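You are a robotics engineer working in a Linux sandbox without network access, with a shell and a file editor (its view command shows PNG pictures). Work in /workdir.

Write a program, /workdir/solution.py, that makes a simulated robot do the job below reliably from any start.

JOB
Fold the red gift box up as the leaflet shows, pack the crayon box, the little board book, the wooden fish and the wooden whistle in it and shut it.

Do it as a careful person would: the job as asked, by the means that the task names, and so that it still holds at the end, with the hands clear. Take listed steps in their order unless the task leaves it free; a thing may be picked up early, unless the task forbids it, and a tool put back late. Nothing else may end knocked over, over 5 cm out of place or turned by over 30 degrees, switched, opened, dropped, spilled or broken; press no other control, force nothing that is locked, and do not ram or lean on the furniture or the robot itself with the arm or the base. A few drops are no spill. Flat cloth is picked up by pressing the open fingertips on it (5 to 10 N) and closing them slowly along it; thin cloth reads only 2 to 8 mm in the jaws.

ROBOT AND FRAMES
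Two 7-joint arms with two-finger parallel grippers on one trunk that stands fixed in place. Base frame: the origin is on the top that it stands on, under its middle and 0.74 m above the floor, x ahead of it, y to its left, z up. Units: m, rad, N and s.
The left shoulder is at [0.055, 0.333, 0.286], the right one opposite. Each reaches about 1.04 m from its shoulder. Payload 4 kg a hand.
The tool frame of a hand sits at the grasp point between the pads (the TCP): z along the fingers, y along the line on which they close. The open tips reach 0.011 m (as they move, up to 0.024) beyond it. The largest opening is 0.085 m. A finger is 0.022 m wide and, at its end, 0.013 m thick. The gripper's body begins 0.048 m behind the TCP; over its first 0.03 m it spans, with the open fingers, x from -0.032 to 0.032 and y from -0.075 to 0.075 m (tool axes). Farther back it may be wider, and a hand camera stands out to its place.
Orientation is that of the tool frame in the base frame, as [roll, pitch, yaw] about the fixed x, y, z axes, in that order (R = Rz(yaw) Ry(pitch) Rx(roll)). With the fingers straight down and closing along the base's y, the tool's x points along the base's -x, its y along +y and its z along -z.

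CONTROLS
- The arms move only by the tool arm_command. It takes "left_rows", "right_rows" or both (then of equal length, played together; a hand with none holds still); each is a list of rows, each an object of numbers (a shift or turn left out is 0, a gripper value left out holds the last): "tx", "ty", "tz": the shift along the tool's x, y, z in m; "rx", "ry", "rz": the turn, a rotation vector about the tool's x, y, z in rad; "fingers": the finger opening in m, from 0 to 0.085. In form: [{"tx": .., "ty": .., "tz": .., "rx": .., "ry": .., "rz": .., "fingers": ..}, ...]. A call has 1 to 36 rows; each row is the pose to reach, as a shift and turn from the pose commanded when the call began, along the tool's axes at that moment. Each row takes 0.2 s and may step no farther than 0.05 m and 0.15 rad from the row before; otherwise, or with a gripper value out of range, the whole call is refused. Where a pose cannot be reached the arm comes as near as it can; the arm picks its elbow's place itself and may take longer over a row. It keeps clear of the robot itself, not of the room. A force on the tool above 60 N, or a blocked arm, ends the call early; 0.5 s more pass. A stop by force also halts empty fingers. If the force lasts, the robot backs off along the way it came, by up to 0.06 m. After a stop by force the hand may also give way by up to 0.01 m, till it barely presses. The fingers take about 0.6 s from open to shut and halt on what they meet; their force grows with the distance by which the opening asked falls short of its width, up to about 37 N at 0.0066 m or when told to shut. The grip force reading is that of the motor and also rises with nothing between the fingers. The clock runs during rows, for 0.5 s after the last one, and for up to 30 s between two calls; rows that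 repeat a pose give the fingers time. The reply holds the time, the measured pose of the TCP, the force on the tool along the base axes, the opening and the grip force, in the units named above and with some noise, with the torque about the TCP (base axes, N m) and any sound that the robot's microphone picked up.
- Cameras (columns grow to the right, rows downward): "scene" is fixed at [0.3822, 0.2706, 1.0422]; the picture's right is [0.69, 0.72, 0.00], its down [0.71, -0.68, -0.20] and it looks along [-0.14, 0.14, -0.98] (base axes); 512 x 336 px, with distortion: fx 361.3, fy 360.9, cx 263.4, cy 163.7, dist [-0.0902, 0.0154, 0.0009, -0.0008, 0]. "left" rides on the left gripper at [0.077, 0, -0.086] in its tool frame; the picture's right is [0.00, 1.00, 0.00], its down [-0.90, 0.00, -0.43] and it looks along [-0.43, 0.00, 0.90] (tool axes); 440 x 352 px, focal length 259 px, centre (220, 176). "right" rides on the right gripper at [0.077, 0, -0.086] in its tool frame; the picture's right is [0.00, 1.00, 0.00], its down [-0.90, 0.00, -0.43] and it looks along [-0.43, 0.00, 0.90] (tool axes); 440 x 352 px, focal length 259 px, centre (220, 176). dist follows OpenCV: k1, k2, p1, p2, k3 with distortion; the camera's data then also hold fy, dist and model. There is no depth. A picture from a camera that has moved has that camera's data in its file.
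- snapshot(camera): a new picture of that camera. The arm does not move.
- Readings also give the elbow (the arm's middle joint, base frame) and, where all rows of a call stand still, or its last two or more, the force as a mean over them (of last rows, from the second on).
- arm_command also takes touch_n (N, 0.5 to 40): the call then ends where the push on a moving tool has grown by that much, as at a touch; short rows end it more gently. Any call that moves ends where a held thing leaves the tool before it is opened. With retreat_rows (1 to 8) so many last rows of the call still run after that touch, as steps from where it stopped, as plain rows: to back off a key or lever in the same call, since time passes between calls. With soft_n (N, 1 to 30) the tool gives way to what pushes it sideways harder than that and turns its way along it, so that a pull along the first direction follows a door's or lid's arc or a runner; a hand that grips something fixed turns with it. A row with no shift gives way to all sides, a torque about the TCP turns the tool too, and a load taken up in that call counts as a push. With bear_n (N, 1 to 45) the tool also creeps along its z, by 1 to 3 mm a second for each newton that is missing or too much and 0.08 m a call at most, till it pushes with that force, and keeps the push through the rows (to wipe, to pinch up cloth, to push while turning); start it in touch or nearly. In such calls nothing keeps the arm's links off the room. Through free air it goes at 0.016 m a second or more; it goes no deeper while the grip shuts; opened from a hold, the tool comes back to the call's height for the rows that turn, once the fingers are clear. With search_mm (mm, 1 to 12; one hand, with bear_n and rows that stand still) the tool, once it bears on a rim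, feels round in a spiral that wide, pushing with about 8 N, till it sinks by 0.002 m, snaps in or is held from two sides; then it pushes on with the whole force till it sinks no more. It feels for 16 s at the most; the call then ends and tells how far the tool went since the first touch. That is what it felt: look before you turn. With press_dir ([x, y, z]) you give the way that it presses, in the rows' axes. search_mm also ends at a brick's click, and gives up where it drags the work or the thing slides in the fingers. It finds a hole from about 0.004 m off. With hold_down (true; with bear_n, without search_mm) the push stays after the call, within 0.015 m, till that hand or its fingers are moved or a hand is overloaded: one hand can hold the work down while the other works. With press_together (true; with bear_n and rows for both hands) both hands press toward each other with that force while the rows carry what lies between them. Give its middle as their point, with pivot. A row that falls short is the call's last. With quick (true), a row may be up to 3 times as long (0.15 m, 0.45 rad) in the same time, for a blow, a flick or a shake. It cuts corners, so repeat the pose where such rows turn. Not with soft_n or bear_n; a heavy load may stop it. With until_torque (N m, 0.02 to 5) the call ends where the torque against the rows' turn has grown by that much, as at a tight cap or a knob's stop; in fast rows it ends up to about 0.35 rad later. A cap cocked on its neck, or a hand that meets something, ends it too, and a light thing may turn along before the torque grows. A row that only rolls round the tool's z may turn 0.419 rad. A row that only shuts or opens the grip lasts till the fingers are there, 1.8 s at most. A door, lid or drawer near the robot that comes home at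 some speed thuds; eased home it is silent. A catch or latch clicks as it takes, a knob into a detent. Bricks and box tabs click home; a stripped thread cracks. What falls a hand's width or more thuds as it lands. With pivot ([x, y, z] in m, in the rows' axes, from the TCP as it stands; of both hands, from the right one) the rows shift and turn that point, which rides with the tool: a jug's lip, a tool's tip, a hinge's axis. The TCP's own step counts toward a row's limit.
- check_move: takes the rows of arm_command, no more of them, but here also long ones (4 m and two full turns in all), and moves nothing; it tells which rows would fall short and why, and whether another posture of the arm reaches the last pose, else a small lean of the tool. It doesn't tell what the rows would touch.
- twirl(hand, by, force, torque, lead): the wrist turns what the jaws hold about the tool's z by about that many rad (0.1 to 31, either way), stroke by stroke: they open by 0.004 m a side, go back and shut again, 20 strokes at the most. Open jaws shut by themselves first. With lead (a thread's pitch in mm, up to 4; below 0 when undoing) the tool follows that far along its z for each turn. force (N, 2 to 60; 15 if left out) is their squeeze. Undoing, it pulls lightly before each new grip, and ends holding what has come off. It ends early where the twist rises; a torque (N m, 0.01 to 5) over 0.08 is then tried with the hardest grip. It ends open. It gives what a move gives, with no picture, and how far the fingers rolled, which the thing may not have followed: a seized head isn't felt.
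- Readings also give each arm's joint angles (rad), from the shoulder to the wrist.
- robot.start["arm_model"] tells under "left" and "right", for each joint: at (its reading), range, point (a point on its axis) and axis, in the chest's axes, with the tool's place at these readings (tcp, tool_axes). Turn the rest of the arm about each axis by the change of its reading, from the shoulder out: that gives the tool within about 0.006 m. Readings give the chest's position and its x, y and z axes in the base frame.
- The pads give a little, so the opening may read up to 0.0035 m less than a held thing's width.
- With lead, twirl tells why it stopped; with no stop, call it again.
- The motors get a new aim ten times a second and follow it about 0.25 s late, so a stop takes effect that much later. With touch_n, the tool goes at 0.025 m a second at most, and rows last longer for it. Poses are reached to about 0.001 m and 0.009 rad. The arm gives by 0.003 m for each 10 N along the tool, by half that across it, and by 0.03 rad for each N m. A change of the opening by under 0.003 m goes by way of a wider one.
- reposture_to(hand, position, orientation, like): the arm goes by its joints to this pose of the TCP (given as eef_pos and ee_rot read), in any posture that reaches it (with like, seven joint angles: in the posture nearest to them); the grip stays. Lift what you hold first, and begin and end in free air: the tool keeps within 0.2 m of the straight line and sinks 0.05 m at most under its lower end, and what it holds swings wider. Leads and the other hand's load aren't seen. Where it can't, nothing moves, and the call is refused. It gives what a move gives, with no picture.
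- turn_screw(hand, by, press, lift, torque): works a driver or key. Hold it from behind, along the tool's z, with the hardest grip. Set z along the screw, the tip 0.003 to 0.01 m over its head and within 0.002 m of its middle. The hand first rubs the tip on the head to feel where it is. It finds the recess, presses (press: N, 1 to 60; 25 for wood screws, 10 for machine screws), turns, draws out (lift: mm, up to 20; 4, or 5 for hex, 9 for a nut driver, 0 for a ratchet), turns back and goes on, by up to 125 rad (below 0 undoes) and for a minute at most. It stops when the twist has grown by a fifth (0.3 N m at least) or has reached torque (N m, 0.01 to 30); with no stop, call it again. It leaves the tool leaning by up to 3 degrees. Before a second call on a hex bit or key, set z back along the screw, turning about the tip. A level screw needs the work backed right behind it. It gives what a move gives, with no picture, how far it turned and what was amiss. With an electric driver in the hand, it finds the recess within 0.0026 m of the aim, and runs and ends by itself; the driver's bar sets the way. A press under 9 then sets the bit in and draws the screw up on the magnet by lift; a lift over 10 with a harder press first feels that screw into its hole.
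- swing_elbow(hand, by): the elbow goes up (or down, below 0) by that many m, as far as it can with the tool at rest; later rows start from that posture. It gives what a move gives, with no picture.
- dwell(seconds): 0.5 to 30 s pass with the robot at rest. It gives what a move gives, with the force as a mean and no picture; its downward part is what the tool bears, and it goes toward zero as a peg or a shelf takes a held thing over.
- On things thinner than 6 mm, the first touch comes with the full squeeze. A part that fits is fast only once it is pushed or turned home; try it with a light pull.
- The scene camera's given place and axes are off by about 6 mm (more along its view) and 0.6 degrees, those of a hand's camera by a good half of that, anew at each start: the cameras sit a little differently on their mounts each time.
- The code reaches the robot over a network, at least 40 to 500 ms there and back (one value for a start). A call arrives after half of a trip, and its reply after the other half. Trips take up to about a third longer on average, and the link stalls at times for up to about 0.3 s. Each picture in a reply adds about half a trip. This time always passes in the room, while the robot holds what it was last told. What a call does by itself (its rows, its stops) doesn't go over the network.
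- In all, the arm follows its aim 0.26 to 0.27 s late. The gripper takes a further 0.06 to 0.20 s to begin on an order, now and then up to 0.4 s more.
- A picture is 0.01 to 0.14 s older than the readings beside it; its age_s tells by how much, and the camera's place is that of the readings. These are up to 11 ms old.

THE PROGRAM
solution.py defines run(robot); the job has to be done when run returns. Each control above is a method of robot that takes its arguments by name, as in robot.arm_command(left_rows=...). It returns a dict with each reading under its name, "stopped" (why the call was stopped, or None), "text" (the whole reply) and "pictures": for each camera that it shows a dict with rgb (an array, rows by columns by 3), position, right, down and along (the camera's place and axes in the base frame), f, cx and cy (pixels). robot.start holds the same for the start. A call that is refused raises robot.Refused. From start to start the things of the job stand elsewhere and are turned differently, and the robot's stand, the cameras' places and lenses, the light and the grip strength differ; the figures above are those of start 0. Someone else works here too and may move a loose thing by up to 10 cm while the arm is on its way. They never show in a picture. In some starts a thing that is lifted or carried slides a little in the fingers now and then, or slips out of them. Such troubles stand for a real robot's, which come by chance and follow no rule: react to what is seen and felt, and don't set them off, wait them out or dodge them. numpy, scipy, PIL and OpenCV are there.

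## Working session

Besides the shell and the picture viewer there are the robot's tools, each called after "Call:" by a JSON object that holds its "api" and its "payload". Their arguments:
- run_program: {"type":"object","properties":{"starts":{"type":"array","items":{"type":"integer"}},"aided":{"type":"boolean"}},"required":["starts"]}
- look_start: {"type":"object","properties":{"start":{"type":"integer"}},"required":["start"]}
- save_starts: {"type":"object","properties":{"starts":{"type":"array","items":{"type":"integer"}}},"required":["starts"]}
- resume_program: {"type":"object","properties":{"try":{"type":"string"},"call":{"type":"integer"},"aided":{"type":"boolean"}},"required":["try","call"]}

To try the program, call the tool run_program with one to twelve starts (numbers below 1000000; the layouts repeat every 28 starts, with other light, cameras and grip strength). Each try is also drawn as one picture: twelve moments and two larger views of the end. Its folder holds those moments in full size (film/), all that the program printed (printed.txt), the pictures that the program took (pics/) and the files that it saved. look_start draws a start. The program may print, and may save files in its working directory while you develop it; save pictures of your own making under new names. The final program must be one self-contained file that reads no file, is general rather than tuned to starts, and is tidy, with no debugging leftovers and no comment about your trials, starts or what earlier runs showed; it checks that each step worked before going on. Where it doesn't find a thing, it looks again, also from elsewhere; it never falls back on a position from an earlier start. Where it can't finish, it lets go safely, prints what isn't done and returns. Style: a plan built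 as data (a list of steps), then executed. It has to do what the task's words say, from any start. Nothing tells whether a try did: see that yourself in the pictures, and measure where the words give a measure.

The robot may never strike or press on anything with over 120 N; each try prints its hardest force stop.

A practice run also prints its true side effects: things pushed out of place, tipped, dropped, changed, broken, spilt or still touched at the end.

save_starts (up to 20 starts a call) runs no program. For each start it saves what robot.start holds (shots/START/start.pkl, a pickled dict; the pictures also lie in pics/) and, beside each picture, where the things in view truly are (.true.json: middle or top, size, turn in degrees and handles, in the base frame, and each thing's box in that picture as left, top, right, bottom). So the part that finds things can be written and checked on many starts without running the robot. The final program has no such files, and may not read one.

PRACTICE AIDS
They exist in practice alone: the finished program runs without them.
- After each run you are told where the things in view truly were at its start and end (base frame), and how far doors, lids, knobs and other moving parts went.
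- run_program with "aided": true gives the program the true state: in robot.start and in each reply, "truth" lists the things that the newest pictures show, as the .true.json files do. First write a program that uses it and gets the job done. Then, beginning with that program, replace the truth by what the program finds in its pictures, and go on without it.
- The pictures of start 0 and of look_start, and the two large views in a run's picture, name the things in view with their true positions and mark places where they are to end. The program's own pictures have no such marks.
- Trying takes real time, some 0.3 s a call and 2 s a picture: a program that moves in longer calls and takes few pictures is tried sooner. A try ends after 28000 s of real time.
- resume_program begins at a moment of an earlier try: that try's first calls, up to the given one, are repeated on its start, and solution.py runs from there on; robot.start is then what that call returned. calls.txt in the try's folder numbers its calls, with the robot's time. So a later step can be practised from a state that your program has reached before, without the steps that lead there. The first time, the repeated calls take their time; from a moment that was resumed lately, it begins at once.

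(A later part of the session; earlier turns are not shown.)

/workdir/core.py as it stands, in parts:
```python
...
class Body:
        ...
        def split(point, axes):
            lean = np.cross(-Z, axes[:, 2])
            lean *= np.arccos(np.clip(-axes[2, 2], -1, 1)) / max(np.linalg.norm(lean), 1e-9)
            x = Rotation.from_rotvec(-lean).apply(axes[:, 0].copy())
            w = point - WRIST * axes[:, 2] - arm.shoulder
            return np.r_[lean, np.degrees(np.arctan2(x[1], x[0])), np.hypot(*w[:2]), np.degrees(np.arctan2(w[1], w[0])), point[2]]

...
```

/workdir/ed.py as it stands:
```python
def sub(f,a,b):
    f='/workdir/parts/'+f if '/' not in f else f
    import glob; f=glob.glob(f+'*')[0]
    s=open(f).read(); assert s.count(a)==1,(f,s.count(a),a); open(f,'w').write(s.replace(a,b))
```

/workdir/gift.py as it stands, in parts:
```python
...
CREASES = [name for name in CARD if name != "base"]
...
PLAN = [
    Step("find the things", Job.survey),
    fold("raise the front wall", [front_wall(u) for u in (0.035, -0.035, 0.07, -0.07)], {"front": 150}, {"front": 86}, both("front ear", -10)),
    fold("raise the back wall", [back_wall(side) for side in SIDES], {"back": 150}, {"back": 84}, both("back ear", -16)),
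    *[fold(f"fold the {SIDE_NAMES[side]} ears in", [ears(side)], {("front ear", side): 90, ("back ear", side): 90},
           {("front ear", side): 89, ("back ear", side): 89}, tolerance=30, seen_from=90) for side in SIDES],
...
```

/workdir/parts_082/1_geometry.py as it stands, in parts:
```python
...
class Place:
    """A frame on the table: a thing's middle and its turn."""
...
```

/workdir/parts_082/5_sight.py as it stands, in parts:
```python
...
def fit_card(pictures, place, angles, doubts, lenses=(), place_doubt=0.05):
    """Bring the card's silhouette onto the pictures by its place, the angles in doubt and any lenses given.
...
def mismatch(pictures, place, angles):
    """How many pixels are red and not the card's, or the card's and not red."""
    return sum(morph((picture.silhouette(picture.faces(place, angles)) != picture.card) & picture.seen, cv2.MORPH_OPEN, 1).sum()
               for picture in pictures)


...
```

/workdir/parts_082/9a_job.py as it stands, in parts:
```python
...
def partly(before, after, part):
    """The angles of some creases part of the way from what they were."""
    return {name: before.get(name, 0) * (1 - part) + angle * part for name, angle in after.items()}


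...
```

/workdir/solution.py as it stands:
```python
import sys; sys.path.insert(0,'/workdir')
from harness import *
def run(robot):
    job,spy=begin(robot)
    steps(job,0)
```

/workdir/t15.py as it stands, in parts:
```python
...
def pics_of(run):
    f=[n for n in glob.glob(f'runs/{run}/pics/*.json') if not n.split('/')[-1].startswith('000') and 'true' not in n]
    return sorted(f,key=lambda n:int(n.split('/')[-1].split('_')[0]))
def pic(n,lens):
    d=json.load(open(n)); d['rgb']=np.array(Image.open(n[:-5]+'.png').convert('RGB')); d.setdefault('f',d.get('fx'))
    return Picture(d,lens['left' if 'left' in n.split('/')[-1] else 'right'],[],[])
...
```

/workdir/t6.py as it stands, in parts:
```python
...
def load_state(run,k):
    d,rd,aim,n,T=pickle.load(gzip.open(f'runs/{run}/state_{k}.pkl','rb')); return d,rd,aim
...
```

```bash
cd /workdir
sed -n '75,158p' parts/5_sight.py; cat parts/1_geometry.py | head -60; cat build.py
```

```text
        """For each panel, the points of its rim that lie on the card's silhouette and in plain view."""
        faces = self.faces(place, angles)
        outside = ~morph(self.silhouette(faces), cv2.MORPH_CLOSE, 2) & self.seen
        chosen = {}
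        for name, (R, p) in faces.items():
            points, normals = RIMS[name]
            pixels = self.pixels(points @ R.T + p)
            outward = unit(self.pixels((points + 0.001 * normals) @ R.T + p) - pixels)
            chosen[name] = points[self.at(self.seen, pixels - 3 * outward) & self.at(outside, pixels + 2.5 * outward)]
        return chosen

    def errors(self, place, angles, contour):
        """How many pixels the contour's points lie beyond the red that the picture shows."""
        points = np.concatenate([contour[name] @ R.T + p for name, (R, p) in self.faces(place, angles).items()])
        return ndimage.map_coordinates(self.beyond, self.pixels(points).T[::-1], order=1, mode="nearest")


def share(pictures, points, masks):
    """At each point, the share of the pictures with it in view in which it lies on the mask; and their number."""
    hits, views = np.zeros(points.shape[:-1]), np.zeros(points.shape[:-1])
    for picture, mask in zip(pictures, masks):
        pixels = picture.pixels(points)
        hits += picture.at(mask & picture.seen, pixels)
        views += picture.at(picture.seen, pixels)
    return hits / np.maximum(views, 1), views


def search_card(pictures, near, radius, angles):
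    """The place within a radius of a point at which the card covers the most red and the least else."""
    steps = np.arange(-radius, radius + 0.001, 0.02)
    places = np.array([(near[0] + x, near[1] + y, yaw) for x in steps for y in steps for yaw in range(0, 360, 10)])
    red, views = share(pictures, at_places(places, card_points(angles, rims=False)[::2]), [p.card for p in pictures])
    return Place(*places[np.argmax(((red - 0.4) * (views > 0)).sum(1))])


def fit_card(pictures, place, angles, doubts, lenses=(), place_doubt=0.05):
    """Bring the card's silhouette onto the pictures by its place, the angles in doubt and any lenses given.

    Gives the place, the angles and the share of the silhouette that then lies on an edge of the red.
    """
    first = np.r_[place.numbers, [angles.get(name, 0.0) for name in doubts], np.ravel(lenses)]
    doubt = np.r_[place_doubt, place_doubt, 400 * place_doubt, list(doubts.values()), np.tile(LENS_DOUBT, len(lenses))]

    def unpack(offsets):
        numbers = first + offsets * doubt
        for lens, values in zip(lenses, numbers[3 + len(doubts):].reshape(-1, 7)):
            lens[:] = values
        return Place(*numbers[:3]), {**angles, **dict(zip(doubts, numbers[3:]))}

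    def errors(offsets):
        state = unpack(offsets)
        return np.concatenate([picture.errors(*state, contour) for picture, contour in zip(pictures, contours)])

    offsets = np.zeros(len(first))
    for scale in (14, 10, 7, 5, 3.5, 2.5, 2, 1.5, 1.2, 1, 1):
        state = unpack(offsets)
        contours = [picture.contour(*state) for picture in pictures]
        error = errors(offsets)
        slope = np.array([(errors(offsets + step) - error) / 0.01 for step in 0.01 * np.eye(len(first))]).T
        weight = 0.25 / scale / (1 + (error / (1.5 * scale)) ** 2) ** 2
        offsets -= np.linalg.solve(slope.T * weight @ slope + np.eye(len(first)), slope.T * weight @ error + offsets)
    error = errors(offsets)
    return *unpack(offsets), (np.abs(error) < 2.5).sum() / max(len(error), 25)


def mismatch(pictures, place, angles):
    """How many pixels are red and not the card's, or the card's and not red."""
    return sum(morph((picture.silhouette(picture.faces(place, angles)) != picture.card) & picture.seen, cv2.MORPH_OPEN, 1).sum()
               for picture in pictures)


def grid(low, high, cell, z=0.0):
    """The points (rows along x, columns along y, 3) of a level grid."""
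    xs, ys = (np.arange(low[k], high[k], cell) for k in (0, 1))
    return np.stack(np.broadcast_arrays(xs[:, None], ys[None], z), -1)


def stamp(outline, yaw, cell, half):
    """A flat outline, turned, as a mask of 2 * half + 1 cells each way."""
    mask = np.zeros((2 * half + 1, 2 * half + 1), np.uint8)
    corners = (outline @ turn(Z, yaw).T)[:, 1::-1] / cell + half
    return cv2.fillPoly(mask, [np.int32(np.round(corners * 16))], 1, shift=4) > 0


"""Fold the red gift box, pack the four toys in it and shut it.

The box is described in its own frame: u to its right, v toward its lid, z up from the table.
Lengths are in metres and angles in degrees unless a name or a comment says otherwise.
"""
from collections import namedtuple
from contextlib import suppress
from itertools import product

import cv2
import numpy as np
from scipy import ndimage
from scipy.sparse import csr_matrix
from scipy.sparse.csgraph import dijkstra
from scipy.spatial import cKDTree
from scipy.spatial.transform import Rotation

# ------------------------------------------------------------------------------------------------ geometry
X, Y, Z = np.eye(3)
HANDS = ("left", "right")
OPEN = 0.085
Pose = namedtuple("Pose", "p R opening")


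class Failed(Exception):
    """Something could not be done."""


class Blocked(Failed):
    """A hand could not get to a place, though it met nothing."""


def vec(*numbers):
    return np.array(numbers, float)


def norm(v):
    return np.sqrt(np.einsum("...i,...i", v, v))


def unit(v):
    return v / np.maximum(norm(v), 1e-12)[..., None]


def cos(degrees):
    return np.cos(np.radians(degrees))


def sin(degrees):
    return np.sin(np.radians(degrees))


def wrap(degrees):
    return (degrees + 180.0) % 360.0 - 180.0


def heading(degrees):
    return vec(cos(degrees), sin(degrees), 0)


import glob,sys
src=''.join(open(f).read() for f in sorted(glob.glob('/workdir/parts/[0-9]*.py'))).rstrip()+'\n'
open('/workdir/gift.py','w').write(src)
if len(sys.argv)>1: open('/workdir/solution.py','w').write(src)
print(len(src.split('\n')),'lines')
```

```bash
cd /workdir && sed -n '60,172p' parts/1_geometry.py; sed -n '1,86p' parts/2_card.py; python - <<'EOF'
import ast,re
src=open('gift.py').read(); t=ast.parse(src)
names=[n.name for n in ast.walk(t) if isinstance(n,(ast.FunctionDef,ast.ClassDef))]
for n in t.body:
    if isinstance(n,ast.Assign):
        for x in ast.walk(n.targets[0]):
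            if isinstance(x,ast.Name): names.append(x.id)
    if isinstance(n,(ast.Import,ast.ImportFrom)): names+=[a.asname or a.name for a in n.names]
print('unused',[n for n in names if len(re.findall(r'\b'+n+r'\b',src))<2]); print(max(map(len,src.split('\n'))))
EOF
python -m pyflakes gift.py 2>&1 | head
```

```text
def matrix(vectors):
    """The rotations of rotation vectors (..., 3) in rad."""
    vectors = np.array(vectors, float)
    return Rotation.from_rotvec(vectors.reshape(-1, 3)).as_matrix().reshape(*vectors.shape, 3)


def rotvec(R):
    return Rotation.from_matrix(R).as_rotvec()


def turn(axis, degrees):
    return matrix(np.radians(degrees)[..., None] * axis)


def other(hand):
    return HANDS[1 - HANDS.index(hand)]


def tool(camera_side, toward=X, lean=0.0):
    """Tool axes: the fingers down, the camera on the given side, the wrist then leaned toward a direction."""
    return turn(unit(np.cross(Z, toward)), lean) @ np.stack([camera_side, np.cross(-Z, camera_side), -Z], 1)


def reach(opening):
    """How far the fingertips stand out beyond the TCP."""
    return np.sqrt(0.057 ** 2 - (opening / 2 - 0.0058) ** 2) - 0.0328


def tips(point, R, opening=0.0, edge=0):
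    """The pose with the middle of the fingertips, or their edge on the tool's +x or -x side, at a point."""
    return Pose(point - R @ vec(0.011 * edge, 0, reach(opening)), R, opening)


def finger_ends(pose, back=0.0):
    """The corners (4, 3) of the fingers' backs at their tips, or so far behind them."""
    return pose.p + np.array([(x, y * (pose.opening / 2 + 0.006), reach(pose.opening) - back) for x in (-0.011, 0.011) for y in (-1, 1)]) @ pose.R.T


def shifted(pose, by):
    return pose._replace(p=pose.p + by)


def raised(pose, by=0.08):
    return shifted(pose, by * Z)


def drawn_back(pose, by):
    return shifted(pose, -by * pose.R[:, 2])


def opened(pose, opening):
    return pose._replace(opening=opening)


def spun(way):
    """The same way with the camera on the other side."""
    return [pose._replace(R=pose.R * vec(-1, -1, 1)) for pose in way]


def arrays(way):
    return np.array([pose.p for pose in way]), np.array([pose.R for pose in way])


def densify(way, step=0.045, angle=0.135):
    """The poses along a way after its first, no farther apart than a step and an angle (rad)."""
    poses = []
    for a, b in zip(way, way[1:]):
        twist = rotvec(a.R.T @ b.R)
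        count = max(1, int(np.ceil(max(norm(b.p - a.p) / step, norm(twist) / angle))))
        poses += [Pose(a.p + (b.p - a.p) * t, a.R @ matrix(twist * t), b.opening) for t in np.arange(1, count + 1) / count]
    return poses


def thinned(way, step, angle):
    """A way without the poses that lie within a step and an angle (rad) of the one before."""
    kept = way[:1]
    for pose in way[1:-1]:
        if norm(pose.p - kept[-1].p) > step or norm(rotvec(kept[-1].R.T @ pose.R)) > angle:
            kept.append(pose)
    return kept + way[1:][-1:]


class Place:
    """A frame on the table: a thing's middle and its turn."""

    def __init__(self, x, y, yaw):
        self.numbers = vec(x, y, wrap(yaw))
        self.p, self.R = vec(x, y, 0), turn(Z, yaw)

    def point(self, local):
        return local @ self.R.T + self.p

    def local(self, point):
        return (point - self.p) @ self.R

    def pose(self, pose):
        return Pose(self.point(pose.p), self.R @ pose.R, pose.opening)

    def way(self, poses):
        return [self.pose(pose) for pose in poses]


def at_places(places, points):
    """Points (n, 3) of a thing's frame in the base frame, for each of its places (m, 3)."""
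    return points @ np.swapaxes(turn(Z, places[:, 2]), 1, 2) + (places * vec(1, 1, 0))[:, None]


def way_at_places(places, way):
    P, R = arrays(way)
    return at_places(places, P), turn(Z, places[:, 2])[:, None] @ R


# ------------------------------------------------------------------------------------------------ the things
THICK = 0.003
SIDES = (1, -1)
Panel = namedtuple("Panel", "parent hinge axis outline")


def card_panels():
    """The flat card in mm: for each panel its parent, a point on its crease, the way it runs from there, its outline."""
    def mirrored(half):
        return half + [(-u, v) for u, v in half[::-1]]

    panels = {
        "base": (None, (0, 0), Y, mirrored([(98.2, -59), (98.2, 59)])),
        "front": ("base", (0, -59), -Y, mirrored([(0.1, -107), (7, -109), (13, -117.4), (95, -117.4), (95, -59)])),
        "back": ("base", (0, 59), Y, mirrored([(95, 59), (95, 118)])),
        "lid": ("back", (0, 118), Y, mirrored([(87, 118), (87, 232)])),
        "tuck": ("lid", (0, 232), Y, mirrored([(82, 232), (82, 268), (74.5, 280), (63, 285.3)]))}
    ear = [(95, 62), (149.5, 62), (149.5, 99.5), (126, 113.5), (95, 115)]
    for s in SIDES:
        for name, parent, outline in (
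                ("front ear", "front", [(u, -v) for u, v in ear]),
                ("back ear", "back", ear),
                ("wing", "lid", [(87, 121), (104, 128), (121, 144.5), (136.7, 171), (136.7, 208.5), (87, 226)]),
                ("outer", "base", [(98.2, -59.5), (157.2, -59.5), (157.2, 59.5), (98.2, 59.5)]),
                ("top", ("outer", s), [(157.2, -55), (164.2, -55), (164.2, 55), (157.2, 55)]),
                ("inner", ("top", s), [(164.2, -55), (221.3, -53), (221.3, 53), (164.2, 55)])):
            panels[name, s] = parent, (s * outline[0][0], 0), s * X, [(s * u, v) for u, v in outline]
    return {name: Panel(parent, vec(*hinge, 1.5) / 1000, np.cross(run, Z), np.pad(outline, ((0, 0), (0, 1))) / 1000)
            for name, (parent, hinge, run, outline) in panels.items()}


def rim(outline, spacing):
    """Points along a flat outline, and the outward normal at each."""
    points, normals = [], []
    ahead = np.roll(outline, -1, 0)
    sense = np.sign(np.cross(outline, ahead)[:, 2].sum())
    for a, b in zip(outline, ahead):
        count = int(np.ceil(norm(b - a) / spacing))
        points += [a + (b - a) * (k + 0.5) / count for k in range(count)]
        normals += [sense * np.cross(unit(b - a), Z)] * count
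    return np.array(points), np.array(normals)


def surface(outline, spacing):
    """Points spread evenly over a flat outline."""
    low, high = outline.min(0), outline.max(0)
    counts = np.ceil((high - low)[:2] / spacing).astype(int)
    cells = np.indices(counts).reshape(2, -1).T
    points = low[:2] + (cells + 0.5) / counts * (high - low)[:2]
    inside = [cv2.pointPolygonTest(np.float32(outline[:, :2]), tuple(point), False) >= 0 for point in points]
    return np.pad(points[inside], ((0, 0), (0, 1)))


CARD = card_panels()
CREASES = [name for name in CARD if name != "base"]
RIMS = {name: rim(panel.outline, 0.007) for name, panel in CARD.items()}
SURFACES = {name: surface(panel.outline, 0.02) for name, panel in CARD.items()}


def folded(angles):
    """Each panel's turn and shift in the box's frame, with the creases bent by these angles."""
    bends = matrix([CARD[name].axis * np.radians(angles.get(name, 0.0)) for name in CREASES])
    frames = {"base": (np.eye(3), np.zeros(3))}
    for name, bend in zip(CREASES, bends):
        R, p = frames[CARD[name].parent]
        frames[name] = R @ bend, R @ (CARD[name].hinge - bend @ CARD[name].hinge) + p
    return frames


def card_points(angles, rims=True):
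    """Points on the folded card in the box's frame."""
    return np.concatenate([(np.r_[SURFACES[name], RIMS[name][0][::2]] if rims else SURFACES[name]) @ R.T + p
                           for name, (R, p) in folded(angles).items()])


TOY_HEIGHT = 0.017
Toy = namedtuple("Toy", "hues outline width")


def toy(hues, half):
    """A toy by its range of hues and half of its outline in mm: x along it, y across it, 0 where it is gripped."""
    outline = np.pad(half + [(x, -y) for x, y in half[::-1]], ((0, 0), (0, 1))) / 1000
    return Toy(hues, outline, 2 * outline[:, 1].max())


TOYS = {"crayon box": toy((38, 62), [(-39, 23), (39, 23)]),
unused []
162
python3.13: No module named pyflakes
```

```bash
cd /workdir && grep -E "^\[(76|80)\]" runs/082_start119/log.txt | cut -c1-120; grep -E "^\[(299|305)\]" runs/082_start126/log.txt | cut -c1-140; python - <<'EOF'
from ed import sub
sub('5','''dict(zip(doubts, numbers[3:]))}''','''dict(zip(doubts, np.maximum(numbers[3:], LEAST_ANGLE)))}''')
sub('5','''# a hand camera's shift, turn (rad) and scale
''','''# a hand camera's shift, turn (rad) and scale
LEAST_ANGLE = -35  # no crease rests farther backward
''')
EOF
python build.py; cat > t18.py <<'EOF'
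from t15 import *
run='082_start119'; d,rd,aim=load_state(run,0); f=pics_of(run); log=open(f'runs/{run}/log.txt').read()
names=[n for n in f if 70<int(n.split('/')[-1].split('_')[0])<90]; print([n.split('/')[-1] for n in names])
for a in range(len(names)-1):
    P=[pic(n,d['lens']) for n in names[a:a+2]]; st=PLAN[1]; after={**st.resting,**st.besides}; out=[]
    for part in (1,.5,0):
        g=partly({},after,part); doubts={name: 15 if name in g else 1 for name in CREASES}
        pl,A,q=fit_card(P,Place(0.295,-0.147,104.1),g,doubts); out.append('f=%.0f mis %d q %.2f'%(A['front'],mismatch(P,pl,A),q))
    print(out)
EOF
python t18.py
```

```text
[76]       fit q=0.93 mis=2824 
[76]       fit q=0.95 mis=2891 f=86 rfe=9
[76]       fit q=0.98 mis=2650 f=-67 rfe=8
[76]   look [  0.295  -0.147 104.126] err(u,v,yaw) -0.7 0.3 0.1 | f=-67 rfe=8 lfe=3 | T fw=86 lfe=-9 rfe=-9 
[76] PRINT Could not raise the front wall: the card did not stay folded
[80]       fit q=0.94 mis=2849 rfe=6
[80]       fit q=0.95 mis=3214 f=86 rfe=10
[80]       fit q=0.99 mis=2592 f=-66 rfe=8
[80]   look [  0.295  -0.147 104.168] err(u,v,yaw) -0.6 0.6 0.2 | f=-66 rfe=8 lfe=2 | T  
[80]   destination 1.37  
[80]   bring_box [  0.2946  -0.1468 104.1677] right cost 1.16 lying 0.21 
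[299]       fit q=0.99 mis=839 
[299]       fit q=0.99 mis=831 rbe=85 lo=89 li=44
[299]       fit q=0.89 mis=6218 rbe=84 lo=-18 lt=-19 li=-15
[299]   look [   0.262   -0.101 -179.986] err(u,v,yaw) -1.0 -0.3 -1.0 | lt=39 li=44 | T liw=98 lwt=81 
[299] PRINT Could not roll the left wall over its ears and lock it: the card did not lock
[305]       fit q=0.99 mis=923 rbe=85
[305]       fit q=0.99 mis=928 rbe=85 lo=89 li=43
[305]       fit q=0.86 mis=6373 rbe=84 lo=-18 lt=-13 li=-9
[305]   look [   0.262   -0.101 -179.967] err(u,v,yaw) -1.0 0.0 -1.0 |  | T  
[305] END 6 True cpu 24 pics 48 t 853
[305] STEP 7 pack the crayon box
1961 lines
[]
```

```bash
cd /workdir && python build.py x && wc -l solution.py && python -m py_compile solution.py && head -40 solution.py && grep -n "truth\|open(\|pickle" solution.py
```

```text
1961 lines
1960 solution.py
"""Fold the red gift box, pack the four toys in it and shut it.

The box is described in its own frame: u to its right, v toward its lid, z up from the table.
Lengths are in metres and angles in degrees unless a name or a comment says otherwise.
"""
from collections import namedtuple
from contextlib import suppress
from itertools import product

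import cv2
import numpy as np
from scipy import ndimage
from scipy.sparse import csr_matrix
from scipy.sparse.csgraph import dijkstra
from scipy.spatial import cKDTree
from scipy.spatial.transform import Rotation

# ------------------------------------------------------------------------------------------------ geometry
X, Y, Z = np.eye(3)
HANDS = ("left", "right")
OPEN = 0.085
Pose = namedtuple("Pose", "p R opening")


class Failed(Exception):
    """Something could not be done."""


class Blocked(Failed):
    """A hand could not get to a place, though it met nothing."""


def vec(*numbers):
    return np.array(numbers, float)


def norm(v):
    return np.sqrt(np.einsum("...i,...i", v, v))
```

Call:
{"api": "run_program", "payload": {"starts": [155,157,160,164,167,145,152,146,166,162], "aided": false}}

```text
start 155: the program ran to its end; ended at 1770 s after 619 calls; force stops 0; side effects: none; picture: runs/083_start155/film.png
truly, at the start (base frame, m): red gift box middle [0.26, 0.231, 0.002], turned 118.0 degrees; crayon box middle [0.227, 0.77, 0.009], turned 49.0 degrees; red gift box inside top [0.257, 0.23, 0.003], turned 118.0 degrees; little board book middle [0.014, 0.612, 0.009], turned -178.0 degrees; wooden fish middle [0.356, 0.655, 0.009], turned -168.0 degrees; wooden whistle middle [0.29, 0.548, 0.009], turned 77.0 degrees; red gift box left inner wall middle [0.351, 0.061, 0.002], turned to 0.0 degrees (shut 90.0, open 0.0); red gift box left wall top middle [0.336, 0.089, 0.002], turned to 0.0 degrees (shut 90.0, open 0.0); red gift box left outer wall middle [0.32, 0.118, 0.002], turned to -0.0 degrees (shut 90.0, open 0.0); red gift box left front ear middle [0.394, 0.165, 0.002], turned to -0.0 degrees (shut 90.0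, open 0.0); red gift box left back ear middle [0.24, 0.084, 0.002], turned to 0.0 degrees (shut 90.0, open 0.0); red gift box left lid wing middle [0.155, 0.053, 0.002], turned to 0.0 degrees (shut 90.0, open 0.0); red gift box front wall middle [0.338, 0.273, 0.002], turned to 0.0 degrees (shut 90.0, open 0.0); red gift box back wall middle [0.182, 0.19, 0.002], turned to -0.0 degrees (shut 90.0, open 0.0); red gift box lid middle [0.105, 0.15, 0.002], turned to -0.0 degrees (shut 90.0, open 0.0)
truly, at the end (base frame, m): red gift box right wall top middle [0.262, -0.045, 0.061], turned to 81.4 degrees (shut 90.0, open 0.0); red gift box left wall top middle [0.233, 0.144, 0.061], turned to 80.8 degrees (shut 90.0, open 0.0); red gift box right lid wing middle [0.261, -0.035, 0.036], turned to 94.4 degrees (shut 90.0, open 0.0); red gift box right inner wall middle [0.262, -0.041, 0.033], turned to 97.8 degrees (shut 90.0, open 0.0); red gift box right outer wall middle [0.263, -0.048, 0.031], turned to 89.6 degrees (shut 90.0, open 0.0); red gift box lid middle [0.248, 0.05, 0.058], turned to 91.0 degrees (shut 90.0, open 0.0); red gift box left lid wing middle [0.235, 0.135, 0.036], turned to 91.9 degrees (shut 90.0, open 0.0); red gift box left inner wall middle [0.234, 0.14, 0.033], turned to 98.4 degrees (shut 90.0, open 0.0); red gift box left outer wall middle [0.233, 0.147, 0.031], turned to 89.6 degrees (shut 90.0, open 0.0); red gift box back wall middle [0.306, 0.058, 0.031], turned to 91.3 degrees (shut 90.0, open 0.0); red gift box front wall middle [0.189, 0.041, 0.031], turned to 89.1 degrees (shut 90.0, open 0.0); pillar middle [0.175, -0.365, 0.083], turned 90.0 degrees; small candle middle [0.235, -0.355, 0.036], turned 90.0 degrees; small candle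 middle [0.235, -0.405, 0.036], turned 90.0 degrees; spindle middle [0.176, -0.432, 0.094], turned 90.0 degrees
truly, parts that move: red gift box left inner wall turns from 90 (shut) to 0 (open) degrees: 0 at the start, 0 to 103.9 on the way, 98.4 at the end; red gift box left wall top turns from 90 (shut) to 0 (open) degrees: 0 at the start, 0 to 93.4 on the way, 80.8 at the end; red gift box left outer wall turns from 90 (shut) to 0 (open) degrees: -0 at the start, -0 to 90.4 on the way, 89.6 at the end; red gift box left front ear turns from 90 (shut) to 0 (open) degrees: -0 at the start, -22.8 to 153.3 on the way, 89.5 at the end; red gift box left back ear turns from 90 (shut) to 0 (open) degrees: 0 at the start, -30.5 to 150.7 on the way, 89.5 at the end; red gift box left lid wing turns from 90 (shut) to 0 (open) degrees: 0 at the start, 0 to 160 on the way, 91.9 at the end; red gift box front wall turns from 90 (shut) to 0 (open) degrees: 0 at the start, 0 to 144.5 on the way, 89.1 at the end; red gift box back wall turns from 90 (shut) to 0 (open) degrees: -0 at the start, -0 to 148.6 on the way, 91.3 at the end
Could not pack the board book: the fingers met something on their way down
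The box is folded, packed and shut.

start 157: the program ran to its end; ended at 2037 s after 627 calls; force stops 0; side effects: none; picture: runs/083_start157/film.png
truly, at the start (base frame, m): red gift box middle [0.25, 0.256, 0.002], turned 121.0 degrees; crayon box middle [0.337, 0.764, 0.009], turned -121.0 degrees; red gift box inside top [0.246, 0.254, 0.003], turned 121.0 degrees; little board book middle [0.231, 0.801, 0.009], turned 173.0 degrees; wooden fish middle [0.186, 0.618, 0.009], turned 161.0 degrees; wooden whistle middle [0.281, 0.525, 0.009], turned 70.0 degrees; red gift box left inner wall middle [0.349, 0.09, 0.002], turned to 0.0 degrees (shut 90.0, open 0.0); red gift box left wall top middle [0.332, 0.118, 0.002], turned to 0.0 degrees (shut 90.0, open 0.0); red gift box left outer wall middle [0.315, 0.146, 0.002], turned to -0.0 degrees (shut 90.0, open 0.0); red gift box left front ear middle [0.387, 0.196, 0.002], turned to -0.0 degrees (shut 90.0, open 0.0); red gift box left back ear middle [0.237, 0.107, 0.002], turned to 0.0 degrees (shut 90.0, open 0.0); red gift box left lid wing middle [0.154, 0.072, 0.002], turned to 0.0 degrees (shut 90.0, open 0.0); red gift box front wall middle [0.325, 0.301, 0.002], turned to 0.0 degrees (shut 90.0, open 0.0); red gift box back wall middle [0.173, 0.21, 0.002], turned to -0.0 degrees (shut 90.0, open 0.0); red gift box lid middle [0.099, 0.166, 0.002], turned to -0.0 degrees (shut 90.0, open 0.0); red gift box tuck flap middle [0.027, 0.123, 0.002], turned to -0.0 degrees (shut 90.0, open 0.0)
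truly, at the end (base frame, m): red gift box middle [0.255, 0.034, 0.002], turned -81.0 degrees; crayon box middle [0.249, 0.087, 0.012], turned 9.0 degrees; little board book middle [0.273, 0.032, 0.012], turned -171.0 degrees; wooden fish middle [0.282, -0.02, 0.012], turned 6.0 degrees; wooden whistle middle [0.227, 0.003, 0.012], turned 99.0 degrees; red gift box left wall top middle [0.24, 0.129, 0.061], turned to 81.0 degrees (shut 90.0, open 0.0); red gift box lid middle [0.255, 0.034, 0.058], turned to 91.0 degrees (shut 90.0, open 0.0); red gift box left lid wing middle [0.242, 0.117, 0.037], turned to 98.5 degrees (shut 90.0, open 0.0); red gift box left inner wall middle [0.24, 0.125, 0.033], turned to 98.2 degrees (shut 90.0, open 0.0); red gift box left outer wall middle [0.239, 0.132, 0.031], turned to 89.6 degrees (shut 90.0, open 0.0); red gift box front wall middle [0.196, 0.025, 0.031], turned to 89.1 degrees (shut 90.0, open 0.0); red gift box tuck flap middle [0.199, 0.026, 0.03], turned to 88.6 degrees (shut 90.0, open 0.0); red gift box back wall middle [0.312, 0.043, 0.031], turned to 91.3 degrees (shut 90.0, open 0.0); red gift box right wall top middle [0.269, -0.06, 0.061], turned to 80.9 degrees (shut 90.0, open 0.0); red gift box right lid wing middle [0.268, -0.05, 0.036], turned to 94.0 degrees (shut 90.0, open 0.0); red gift box right inner wall middle [0.269, -0.056, 0.033], turned to 98.3 degrees (shut 90.0, open 0.0)
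truly, parts that move: red gift box left inner wall turns from 90 (shut) to 0 (open) degrees: 0 at the start, 0 to 107.8 on the way, 98.2 at the end; red gift box left wall top turns from 90 (shut) to 0 (open) degrees: 0 at the start, 0 to 93.4 on the way, 81 at the end; red gift box left outer wall turns from 90 (shut) to 0 (open) degrees: -0 at the start, -0 to 90.4 on the way, 89.6 at the end; red gift box left front ear turns from 90 (shut) to 0 (open) degrees: -0 at the start, -20.4 to 157.1 on the way, 89.5 at the end; red gift box left back ear turns from 90 (shut) to 0 (open) degrees: 0 at the start, -27.8 to 146.6 on the way, 89.5 at the end; red gift box left lid wing turns from 90 (shut) to 0 (open) degrees: 0 at the start, 0 to 165.8 on the way, 98.5 at the end; red gift box front wall turns from 90 (shut) to 0 (open) degrees: 0 at the start, 0 to 143.6 on the way, 89.1 at the end; red gift box back wall turns from 90 (shut) to 0 (open) degrees: -0 at the start, -0 to 147.7 on the way, 91.3 at the end
The box is folded, packed and shut.

start 160: the program ran to its end; ended at 1771 s after 623 calls; force stops 0; side effects: none; picture: runs/083_start160/film.png
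truly, at the start (base frame, m): red gift box middle [0.182, -0.143, 0.002], turned -167.0 degrees; crayon box middle [0.319, 0.114, 0.009], turned 110.0 degrees; red gift box inside top [0.183, -0.147, 0.003], turned -167.0 degrees; little board book middle [0.051, 0.225, 0.009], turned 11.0 degrees; wooden fish middle [0.182, 0.105, 0.009], turned -130.0 degrees; wooden whistle middle [0.21, 0.273, 0.009], turned 35.0 degrees; red gift box left inner wall middle [0.37, -0.099, 0.002], turned to -0.0 degrees (shut 90.0, open 0.0); red gift box left wall top middle [0.339, -0.107, 0.002], turned to -0.0 degrees (shut 90.0, open 0.0); red gift box left outer wall middle [0.307, -0.114, 0.002], turned to -0.0 degrees (shut 90.0, open 0.0); red gift box left back ear middle [0.32, -0.201, 0.002], turned to 0.0 degrees (shut 90.0, open 0.0); red gift box left front ear middle [0.28, -0.031, 0.002], turned to -0.0 degrees (shut 90.0, open 0.0); red gift box left lid wing middle [0.329, -0.29, 0.002], turned to 0.0 degrees (shut 90.0, open 0.0); red gift box back wall middle [0.203, -0.23, 0.002], turned to -0.0 degrees (shut 90.0, open 0.0); red gift box front wall middle [0.162, -0.058, 0.002], turned to 0.0 degrees (shut 90.0, open 0.0); red gift box lid middle [0.222, -0.314, 0.002], turned to -0.0 degrees (shut 90.0, open 0.0); red gift box tuck flap middle [0.242, -0.395, 0.002], turned to -0.0 degrees (shut 90.0, open 0.0)
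truly, at the end (base frame, m): red gift box right wall top middle [0.294, 0.024, 0.061], turned to 80.8 degrees (shut 90.0, open 0.0); red gift box left wall top middle [0.231, 0.204, 0.061], turned to 83.6 degrees (shut 90.0, open 0.0); red gift box right lid wing middle [0.291, 0.033, 0.036], turned to 92.0 degrees (shut 90.0, open 0.0); red gift box right inner wall middle [0.293, 0.028, 0.033], turned to 98.4 degrees (shut 90.0, open 0.0); red gift box right outer wall middle [0.295, 0.021, 0.031], turned to 89.6 degrees (shut 90.0, open 0.0); red gift box lid middle [0.263, 0.114, 0.058], turned to 91.0 degrees (shut 90.0, open 0.0); red gift box left lid wing middle [0.234, 0.195, 0.036], turned to 91.6 degrees (shut 90.0, open 0.0); red gift box left inner wall middle [0.232, 0.2, 0.032], turned to 95.7 degrees (shut 90.0, open 0.0); red gift box left outer wall middle [0.229, 0.207, 0.031], turned to 89.6 degrees (shut 90.0, open 0.0); red gift box back wall middle [0.317, 0.134, 0.031], turned to 91.3 degrees (shut 90.0, open 0.0); red gift box front wall middle [0.206, 0.094, 0.031], turned to 89.1 degrees (shut 90.0, open 0.0)
truly, parts that move: red gift box left inner wall turns from 90 (shut) to 0 (open) degrees: -0 at the start, -0 to 109.3 on the way, 95.7 at the end; red gift box left wall top turns from 90 (shut) to 0 (open) degrees: -0 at the start, -0 to 92.8 on the way, 83.6 at the end; red gift box left outer wall turns from 90 (shut) to 0 (open) degrees: -0 at the start, -0 to 90.4 on the way, 89.6 at the end; red gift box left back ear turns from 90 (shut) to 0 (open) degrees: 0 at the start, -26.6 to 148.3 on the way, 89.5 at the end; red gift box left front ear turns from 90 (shut) to 0 (open) degrees: -0 at the start, -24.8 to 152.1 on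 the way, 89.5 at the end; red gift box left lid wing turns from 90 (shut) to 0 (open) degrees: 0 at the start, -0.3 to 154.4 on the way, 91.6 at the end; red gift box back wall turns from 90 (shut) to 0 (open) degrees: -0 at the start, -0 to 147.1 on the way, 91.3 at the end; red gift box front wall turns from 90 (shut) to 0 (open) degrees: 0 at the start, 0 to 145.2 on the way, 89.1 at the end
The box is folded, packed and shut.

start 164: the program ran to its end; ended at 2005 s after 647 calls; force stops 0; side effects: none; picture: runs/083_start164/film.png
truly, at the start (base frame, m): red gift box middle [0.238, -0.106, 0.002], turned 101.0 degrees; crayon box middle [0.266, 0.136, 0.009], turned -35.0 degrees; red gift box inside top [0.234, -0.107, 0.003], turned 101.0 degrees; little board book middle [0.087, 0.101, 0.009], turned -121.0 degrees; wooden fish middle [0.274, 0.302, 0.009], turned 110.0 degrees; wooden whistle middle [-0.005, 0.179, 0.009], turned -171.0 degrees; red gift box front wall middle [0.324, -0.088, 0.002], turned to 0.0 degrees (shut 90.0, open 0.0); red gift box left front ear middle [0.347, -0.207, 0.002], turned to -0.0 degrees (shut 90.0, open 0.0); red gift box right front ear middle [0.299, 0.03, 0.002], turned to -0.0 degrees (shut 90.0, open 0.0); red gift box left outer wall middle [0.263, -0.231, 0.002], turned to -0.0 degrees (shut 90.0, open 0.0); red gift box left wall top middle [0.269, -0.264, 0.002], turned to 0.0 degrees (shut 90.0, open 0.0); red gift box left inner wall middle [0.276, -0.295, 0.002], turned to 0.0 degrees (shut 90.0, open 0.0); red gift box right outer wall middle [0.212, 0.02, 0.002], turned to -0.0 degrees (shut 90.0, open 0.0); red gift box right wall top middle [0.206, 0.052, 0.002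], turned to -0.0 degrees (shut 90.0, open 0.0)
truly, at the end (base frame, m): red gift box left wall top middle [0.262, 0.033, 0.061], turned to 83.5 degrees (shut 90.0, open 0.0); red gift box right wall top middle [0.216, -0.152, 0.061], turned to 81.4 degrees (shut 90.0, open 0.0); red gift box left lid wing middle [0.26, 0.024, 0.036], turned to 93.1 degrees (shut 90.0, open 0.0); red gift box left inner wall middle [0.262, 0.029, 0.032], turned to 95.8 degrees (shut 90.0, open 0.0); red gift box left outer wall middle [0.263, 0.036, 0.031], turned to 89.6 degrees (shut 90.0, open 0.0); red gift box lid middle [0.239, -0.059, 0.058], turned to 91.0 degrees (shut 90.0, open 0.0); red gift box right lid wing middle [0.218, -0.143, 0.036], turned to 92.6 degrees (shut 90.0, open 0.0); red gift box right inner wall middle [0.217, -0.148, 0.033], turned to 97.8 degrees (shut 90.0, open 0.0); red gift box right outer wall middle [0.215, -0.155, 0.031], turned to 89.6 degrees (shut 90.0, open 0.0); red gift box back wall middle [0.296, -0.074, 0.031], turned to 91.3 degrees (shut 90.0, open 0.0); red gift box front wall middle [0.181, -0.045, 0.031], turned to 89.0 degrees (shut 90.0, open 0.0)
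truly, parts that move: red gift box front wall turns from 90 (shut) to 0 (open) degrees: 0 at the start, 0 to 142.3 on the way, 89 at the end; red gift box left front ear turns from 90 (shut) to 0 (open) degrees: -0 at the start, -17.1 to 155.2 on the way, 89.5 at the end; red gift box right front ear turns from 90 (shut) to 0 (open) degrees: -0 at the start, -17.1 to 151.9 on the way, 89.5 at the end; red gift box left outer wall turns from 90 (shut) to 0 (open) degrees: -0 at the start, -0.1 to 90.4 on the way, 89.6 at the end; red gift box left wall top turns from 90 (shut) to 0 (open) degrees: 0 at the start, 0 to 92.4 on the way, 83.5 at the end; red gift box left inner wall turns from 90 (shut) to 0 (open) degrees: 0 at the start, 0 to 103.1 on the way, 95.8 at the end; red gift box right outer wall turns from 90 (shut) to 0 (open) degrees: -0 at the start, -1.5 to 90.4 on the way, 89.6 at the end; red gift box right wall top turns from 90 (shut) to 0 (open) degrees: -0 at the start, -0.4 to 92.5 on the way, 81.4 at the end
The box is folded, packed and shut.

start 167: the program ran to its end; ended at 2218 s after 739 calls; force stops 0; side effects: none; picture: runs/083_start167/film.png
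truly, at the start (base frame, m): red gift box middle [0.174, -0.157, 0.002], turned 9.0 degrees; crayon box middle [0.247, 0.225, 0.009], turned -171.0 degrees; red gift box inside top [0.173, -0.153, 0.003], turned 9.0 degrees; little board book middle [0.317, 0.124, 0.009], turned 162.0 degrees; wooden fish middle [0.238, 0.319, 0.009], turned 33.0 degrees; wooden whistle middle [0.041, 0.178, 0.009], turned -131.0 degrees; red gift box right back ear middle [0.28, -0.052, 0.002], turned to 0.0 degrees (shut 90.0, open 0.0); red gift box right inner wall middle [0.364, -0.127, 0.002], turned to -0.0 degrees (shut 90.0, open 0.0); red gift box right wall top middle [0.333, -0.132, 0.002], turned to -0.0 degrees (shut 90.0, open 0.0); red gift box right lid wing middle [0.254, 0.034, 0.002], turned to 0.0 degrees (shut 90.0, open 0.0); red gift box right outer wall middle [0.3, -0.137, 0.002], turned to -0.0 degrees (shut 90.0, open 0.0); red gift box right front ear middle [0.307, -0.225, 0.002], turned to -0.0 degrees (shut 90.0, open 0.0); red gift box back wall middle [0.16, -0.07, 0.002], turned to -0.0 degrees (shut 90.0, open 0.0); red gift box lid middle [0.146, 0.016, 0.002], turned to -0.0 degrees (shut 90.0, open 0.0); red gift box tuck flap middle [0.133, 0.098, 0.002], turned to -0.0 degrees (shut 90.0, open 0.0); red gift box front wall middle [0.187, -0.244, 0.002], turned to 0.0 degrees (shut 90.0, open 0.0)
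truly, at the end (base frame, m): red gift box right wall top middle [0.295, 0.019, 0.061], turned to 82.4 degrees (shut 90.0, open 0.0); red gift box left wall top middle [0.235, 0.2, 0.061], turned to 81.8 degrees (shut 90.0, open 0.0); red gift box right lid wing middle [0.293, 0.026, 0.037], turned to 89.0 degrees (shut 90.0, open 0.0); red gift box right inner wall middle [0.294, 0.023, 0.032], turned to 96.9 degrees (shut 90.0, open 0.0); red gift box right outer wall middle [0.296, 0.016, 0.031], turned to 89.6 degrees (shut 90.0, open 0.0); red gift box lid middle [0.265, 0.109, 0.059], turned to 90.6 degrees (shut 90.0, open 0.0); red gift box left lid wing middle [0.238, 0.191, 0.037], turned to 92.4 degrees (shut 90.0, open 0.0); red gift box left inner wall middle [0.236, 0.196, 0.032], turned to 97.4 degrees (shut 90.0, open 0.0); red gift box left outer wall middle [0.234, 0.203, 0.031], turned to 89.6 degrees (shut 90.0, open 0.0); red gift box front wall middle [0.209, 0.09, 0.031], turned to 89.0 degrees (shut 90.0, open 0.0); red gift box back wall middle [0.32, 0.128, 0.031], turned to 91.3 degrees (shut 90.0, open 0.0)
truly, parts that move: red gift box right back ear turns from 90 (shut) to 0 (open) degrees: 0 at the start, -27.8 to 148.6 on the way, 89.5 at the end; red gift box right inner wall turns from 90 (shut) to 0 (open) degrees: -0 at the start, -0 to 107.9 on the way, 96.9 at the end; red gift box right wall top turns from 90 (shut) to 0 (open) degrees: -0 at the start, -0.6 to 94.1 on the way, 82.4 at the end; red gift box right lid wing turns from 90 (shut) to 0 (open) degrees: 0 at the start, 0 to 172 on the way, 89 at the end; red gift box right outer wall turns from 90 (shut) to 0 (open) degrees: -0 at the start, -1 to 90.4 on the way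, 89.6 at the end; red gift box right front ear turns from 90 (shut) to 0 (open) degrees: -0 at the start, -23.9 to 153.5 on the way, 89.5 at the end; red gift box back wall turns from 90 (shut) to 0 (open) degrees: -0 at the start, -0 to 147.7 on the way, 91.3 at the end; red gift box lid turns from 90 (shut) to 0 (open) degrees: -0 at the start, -2.1 to 90.6 on the way, 90.6 at the end
Could not pack the wooden fish: the right hand was stopped: stopped in row 6 (right hand): the held thing left the tool; the commanded pose is now the measured one
Could not pack the wooden fish: the right hand was stopped: stopped in row 6 (right hand): the held thing left the tool; the commanded pose is now the measured one
The box is folded, packed and shut.

start 145: the program ran to its end; ended at 2253 s after 730 calls; force stops 0; side effects: none; picture: runs/083_start145/film.png
truly, at the start (base frame, m): red gift box middle [0.292, 0.297, 0.002], turned -45.0 degrees; crayon box middle [0.399, 0.678, 0.009], turned 111.0 degrees; red gift box inside top [0.294, 0.3, 0.003], turned -45.0 degrees; little board book middle [0.162, 0.756, 0.009], turned -134.0 degrees; wooden fish middle [0.285, 0.665, 0.009], turned 116.0 degrees; wooden whistle middle [0.386, 0.795, 0.009], turned 112.0 degrees; red gift box right front ear middle [0.316, 0.15, 0.002], turned to -0.0 degrees (shut 90.0, open 0.0); red gift box right inner wall middle [0.429, 0.161, 0.002], turned to 0.0 degrees (shut 90.0, open 0.0); red gift box right wall top middle [0.406, 0.184, 0.002], turned to 0.0 degrees (shut 90.0, open 0.0); red gift box right outer wall middle [0.383, 0.207, 0.002], turned to -0.0 degrees (shut 90.0, open 0.0); red gift box left lid wing middle [0.338, 0.499, 0.002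], turned to 0.0 degrees (shut 90.0, open 0.0); red gift box front wall middle [0.23, 0.234, 0.002], turned to 0.0 degrees (shut 90.0, open 0.0); red gift box left back ear middle [0.267, 0.444, 0.002], turned to 0.0 degrees (shut 90.0, open 0.0); red gift box right back ear middle [0.439, 0.274, 0.002], turned to 0.0 degrees (shut 90.0, open 0.0); red gift box left inner wall middle [0.154, 0.433, 0.002], turned to 0.0 degrees (shut 90.0, open 0.0); red gift box left wall top middle [0.177, 0.41, 0.002], turned to 0.0 degrees (shut 90.0, open 0.0)
truly, at the end (base frame, m): pillar middle [0.225, -0.315, 0.083], turned 90.0 degrees; spindle middle [0.226, -0.382, 0.094], turned 90.0 degrees; small candle middle [0.285, -0.305, 0.036], turned 90.0 degrees; small candle middle [0.285, -0.355, 0.036], turned 90.0 degrees; pillar middle [0.225, -0.445, 0.083], turned 90.0 degrees; small candle middle [0.285, -0.405, 0.036], turned 90.0 degrees; candle block middle [0.255, -0.38, 0.01], turned 90.0 degrees; red gift box right wall top middle [0.251, -0.049, 0.061], turned to 80.0 degrees (shut 90.0, open 0.0); small candle middle [0.285, -0.455, 0.036], turned 90.0 degrees; red gift box right lid wing middle [0.246, -0.04, 0.046], turned to 92.9 degrees (shut 90.0, open 0.0); red gift box right outer wall middle [0.252, -0.052, 0.031], turned to 89.6 degrees (shut 90.0, open 0.0); cross bar middle [0.37, -0.425, 0.005], turned 87.0 degrees; red gift box right inner wall middle [0.25, -0.045, 0.033], turned to 99.2 degrees (shut 90.0, open 0.0); red gift box left wall top middle [0.217, 0.138, 0.061], turned to 80.2 degrees (shut 90.0, open 0.0); red gift box left lid wing middle [0.215, 0.129, 0.046], turned to 91.7 degrees (shut 90.0, open 0.0); red gift box left outer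 wall middle [0.216, 0.141, 0.031], turned to 89.6 degrees (shut 90.0, open 0.0)
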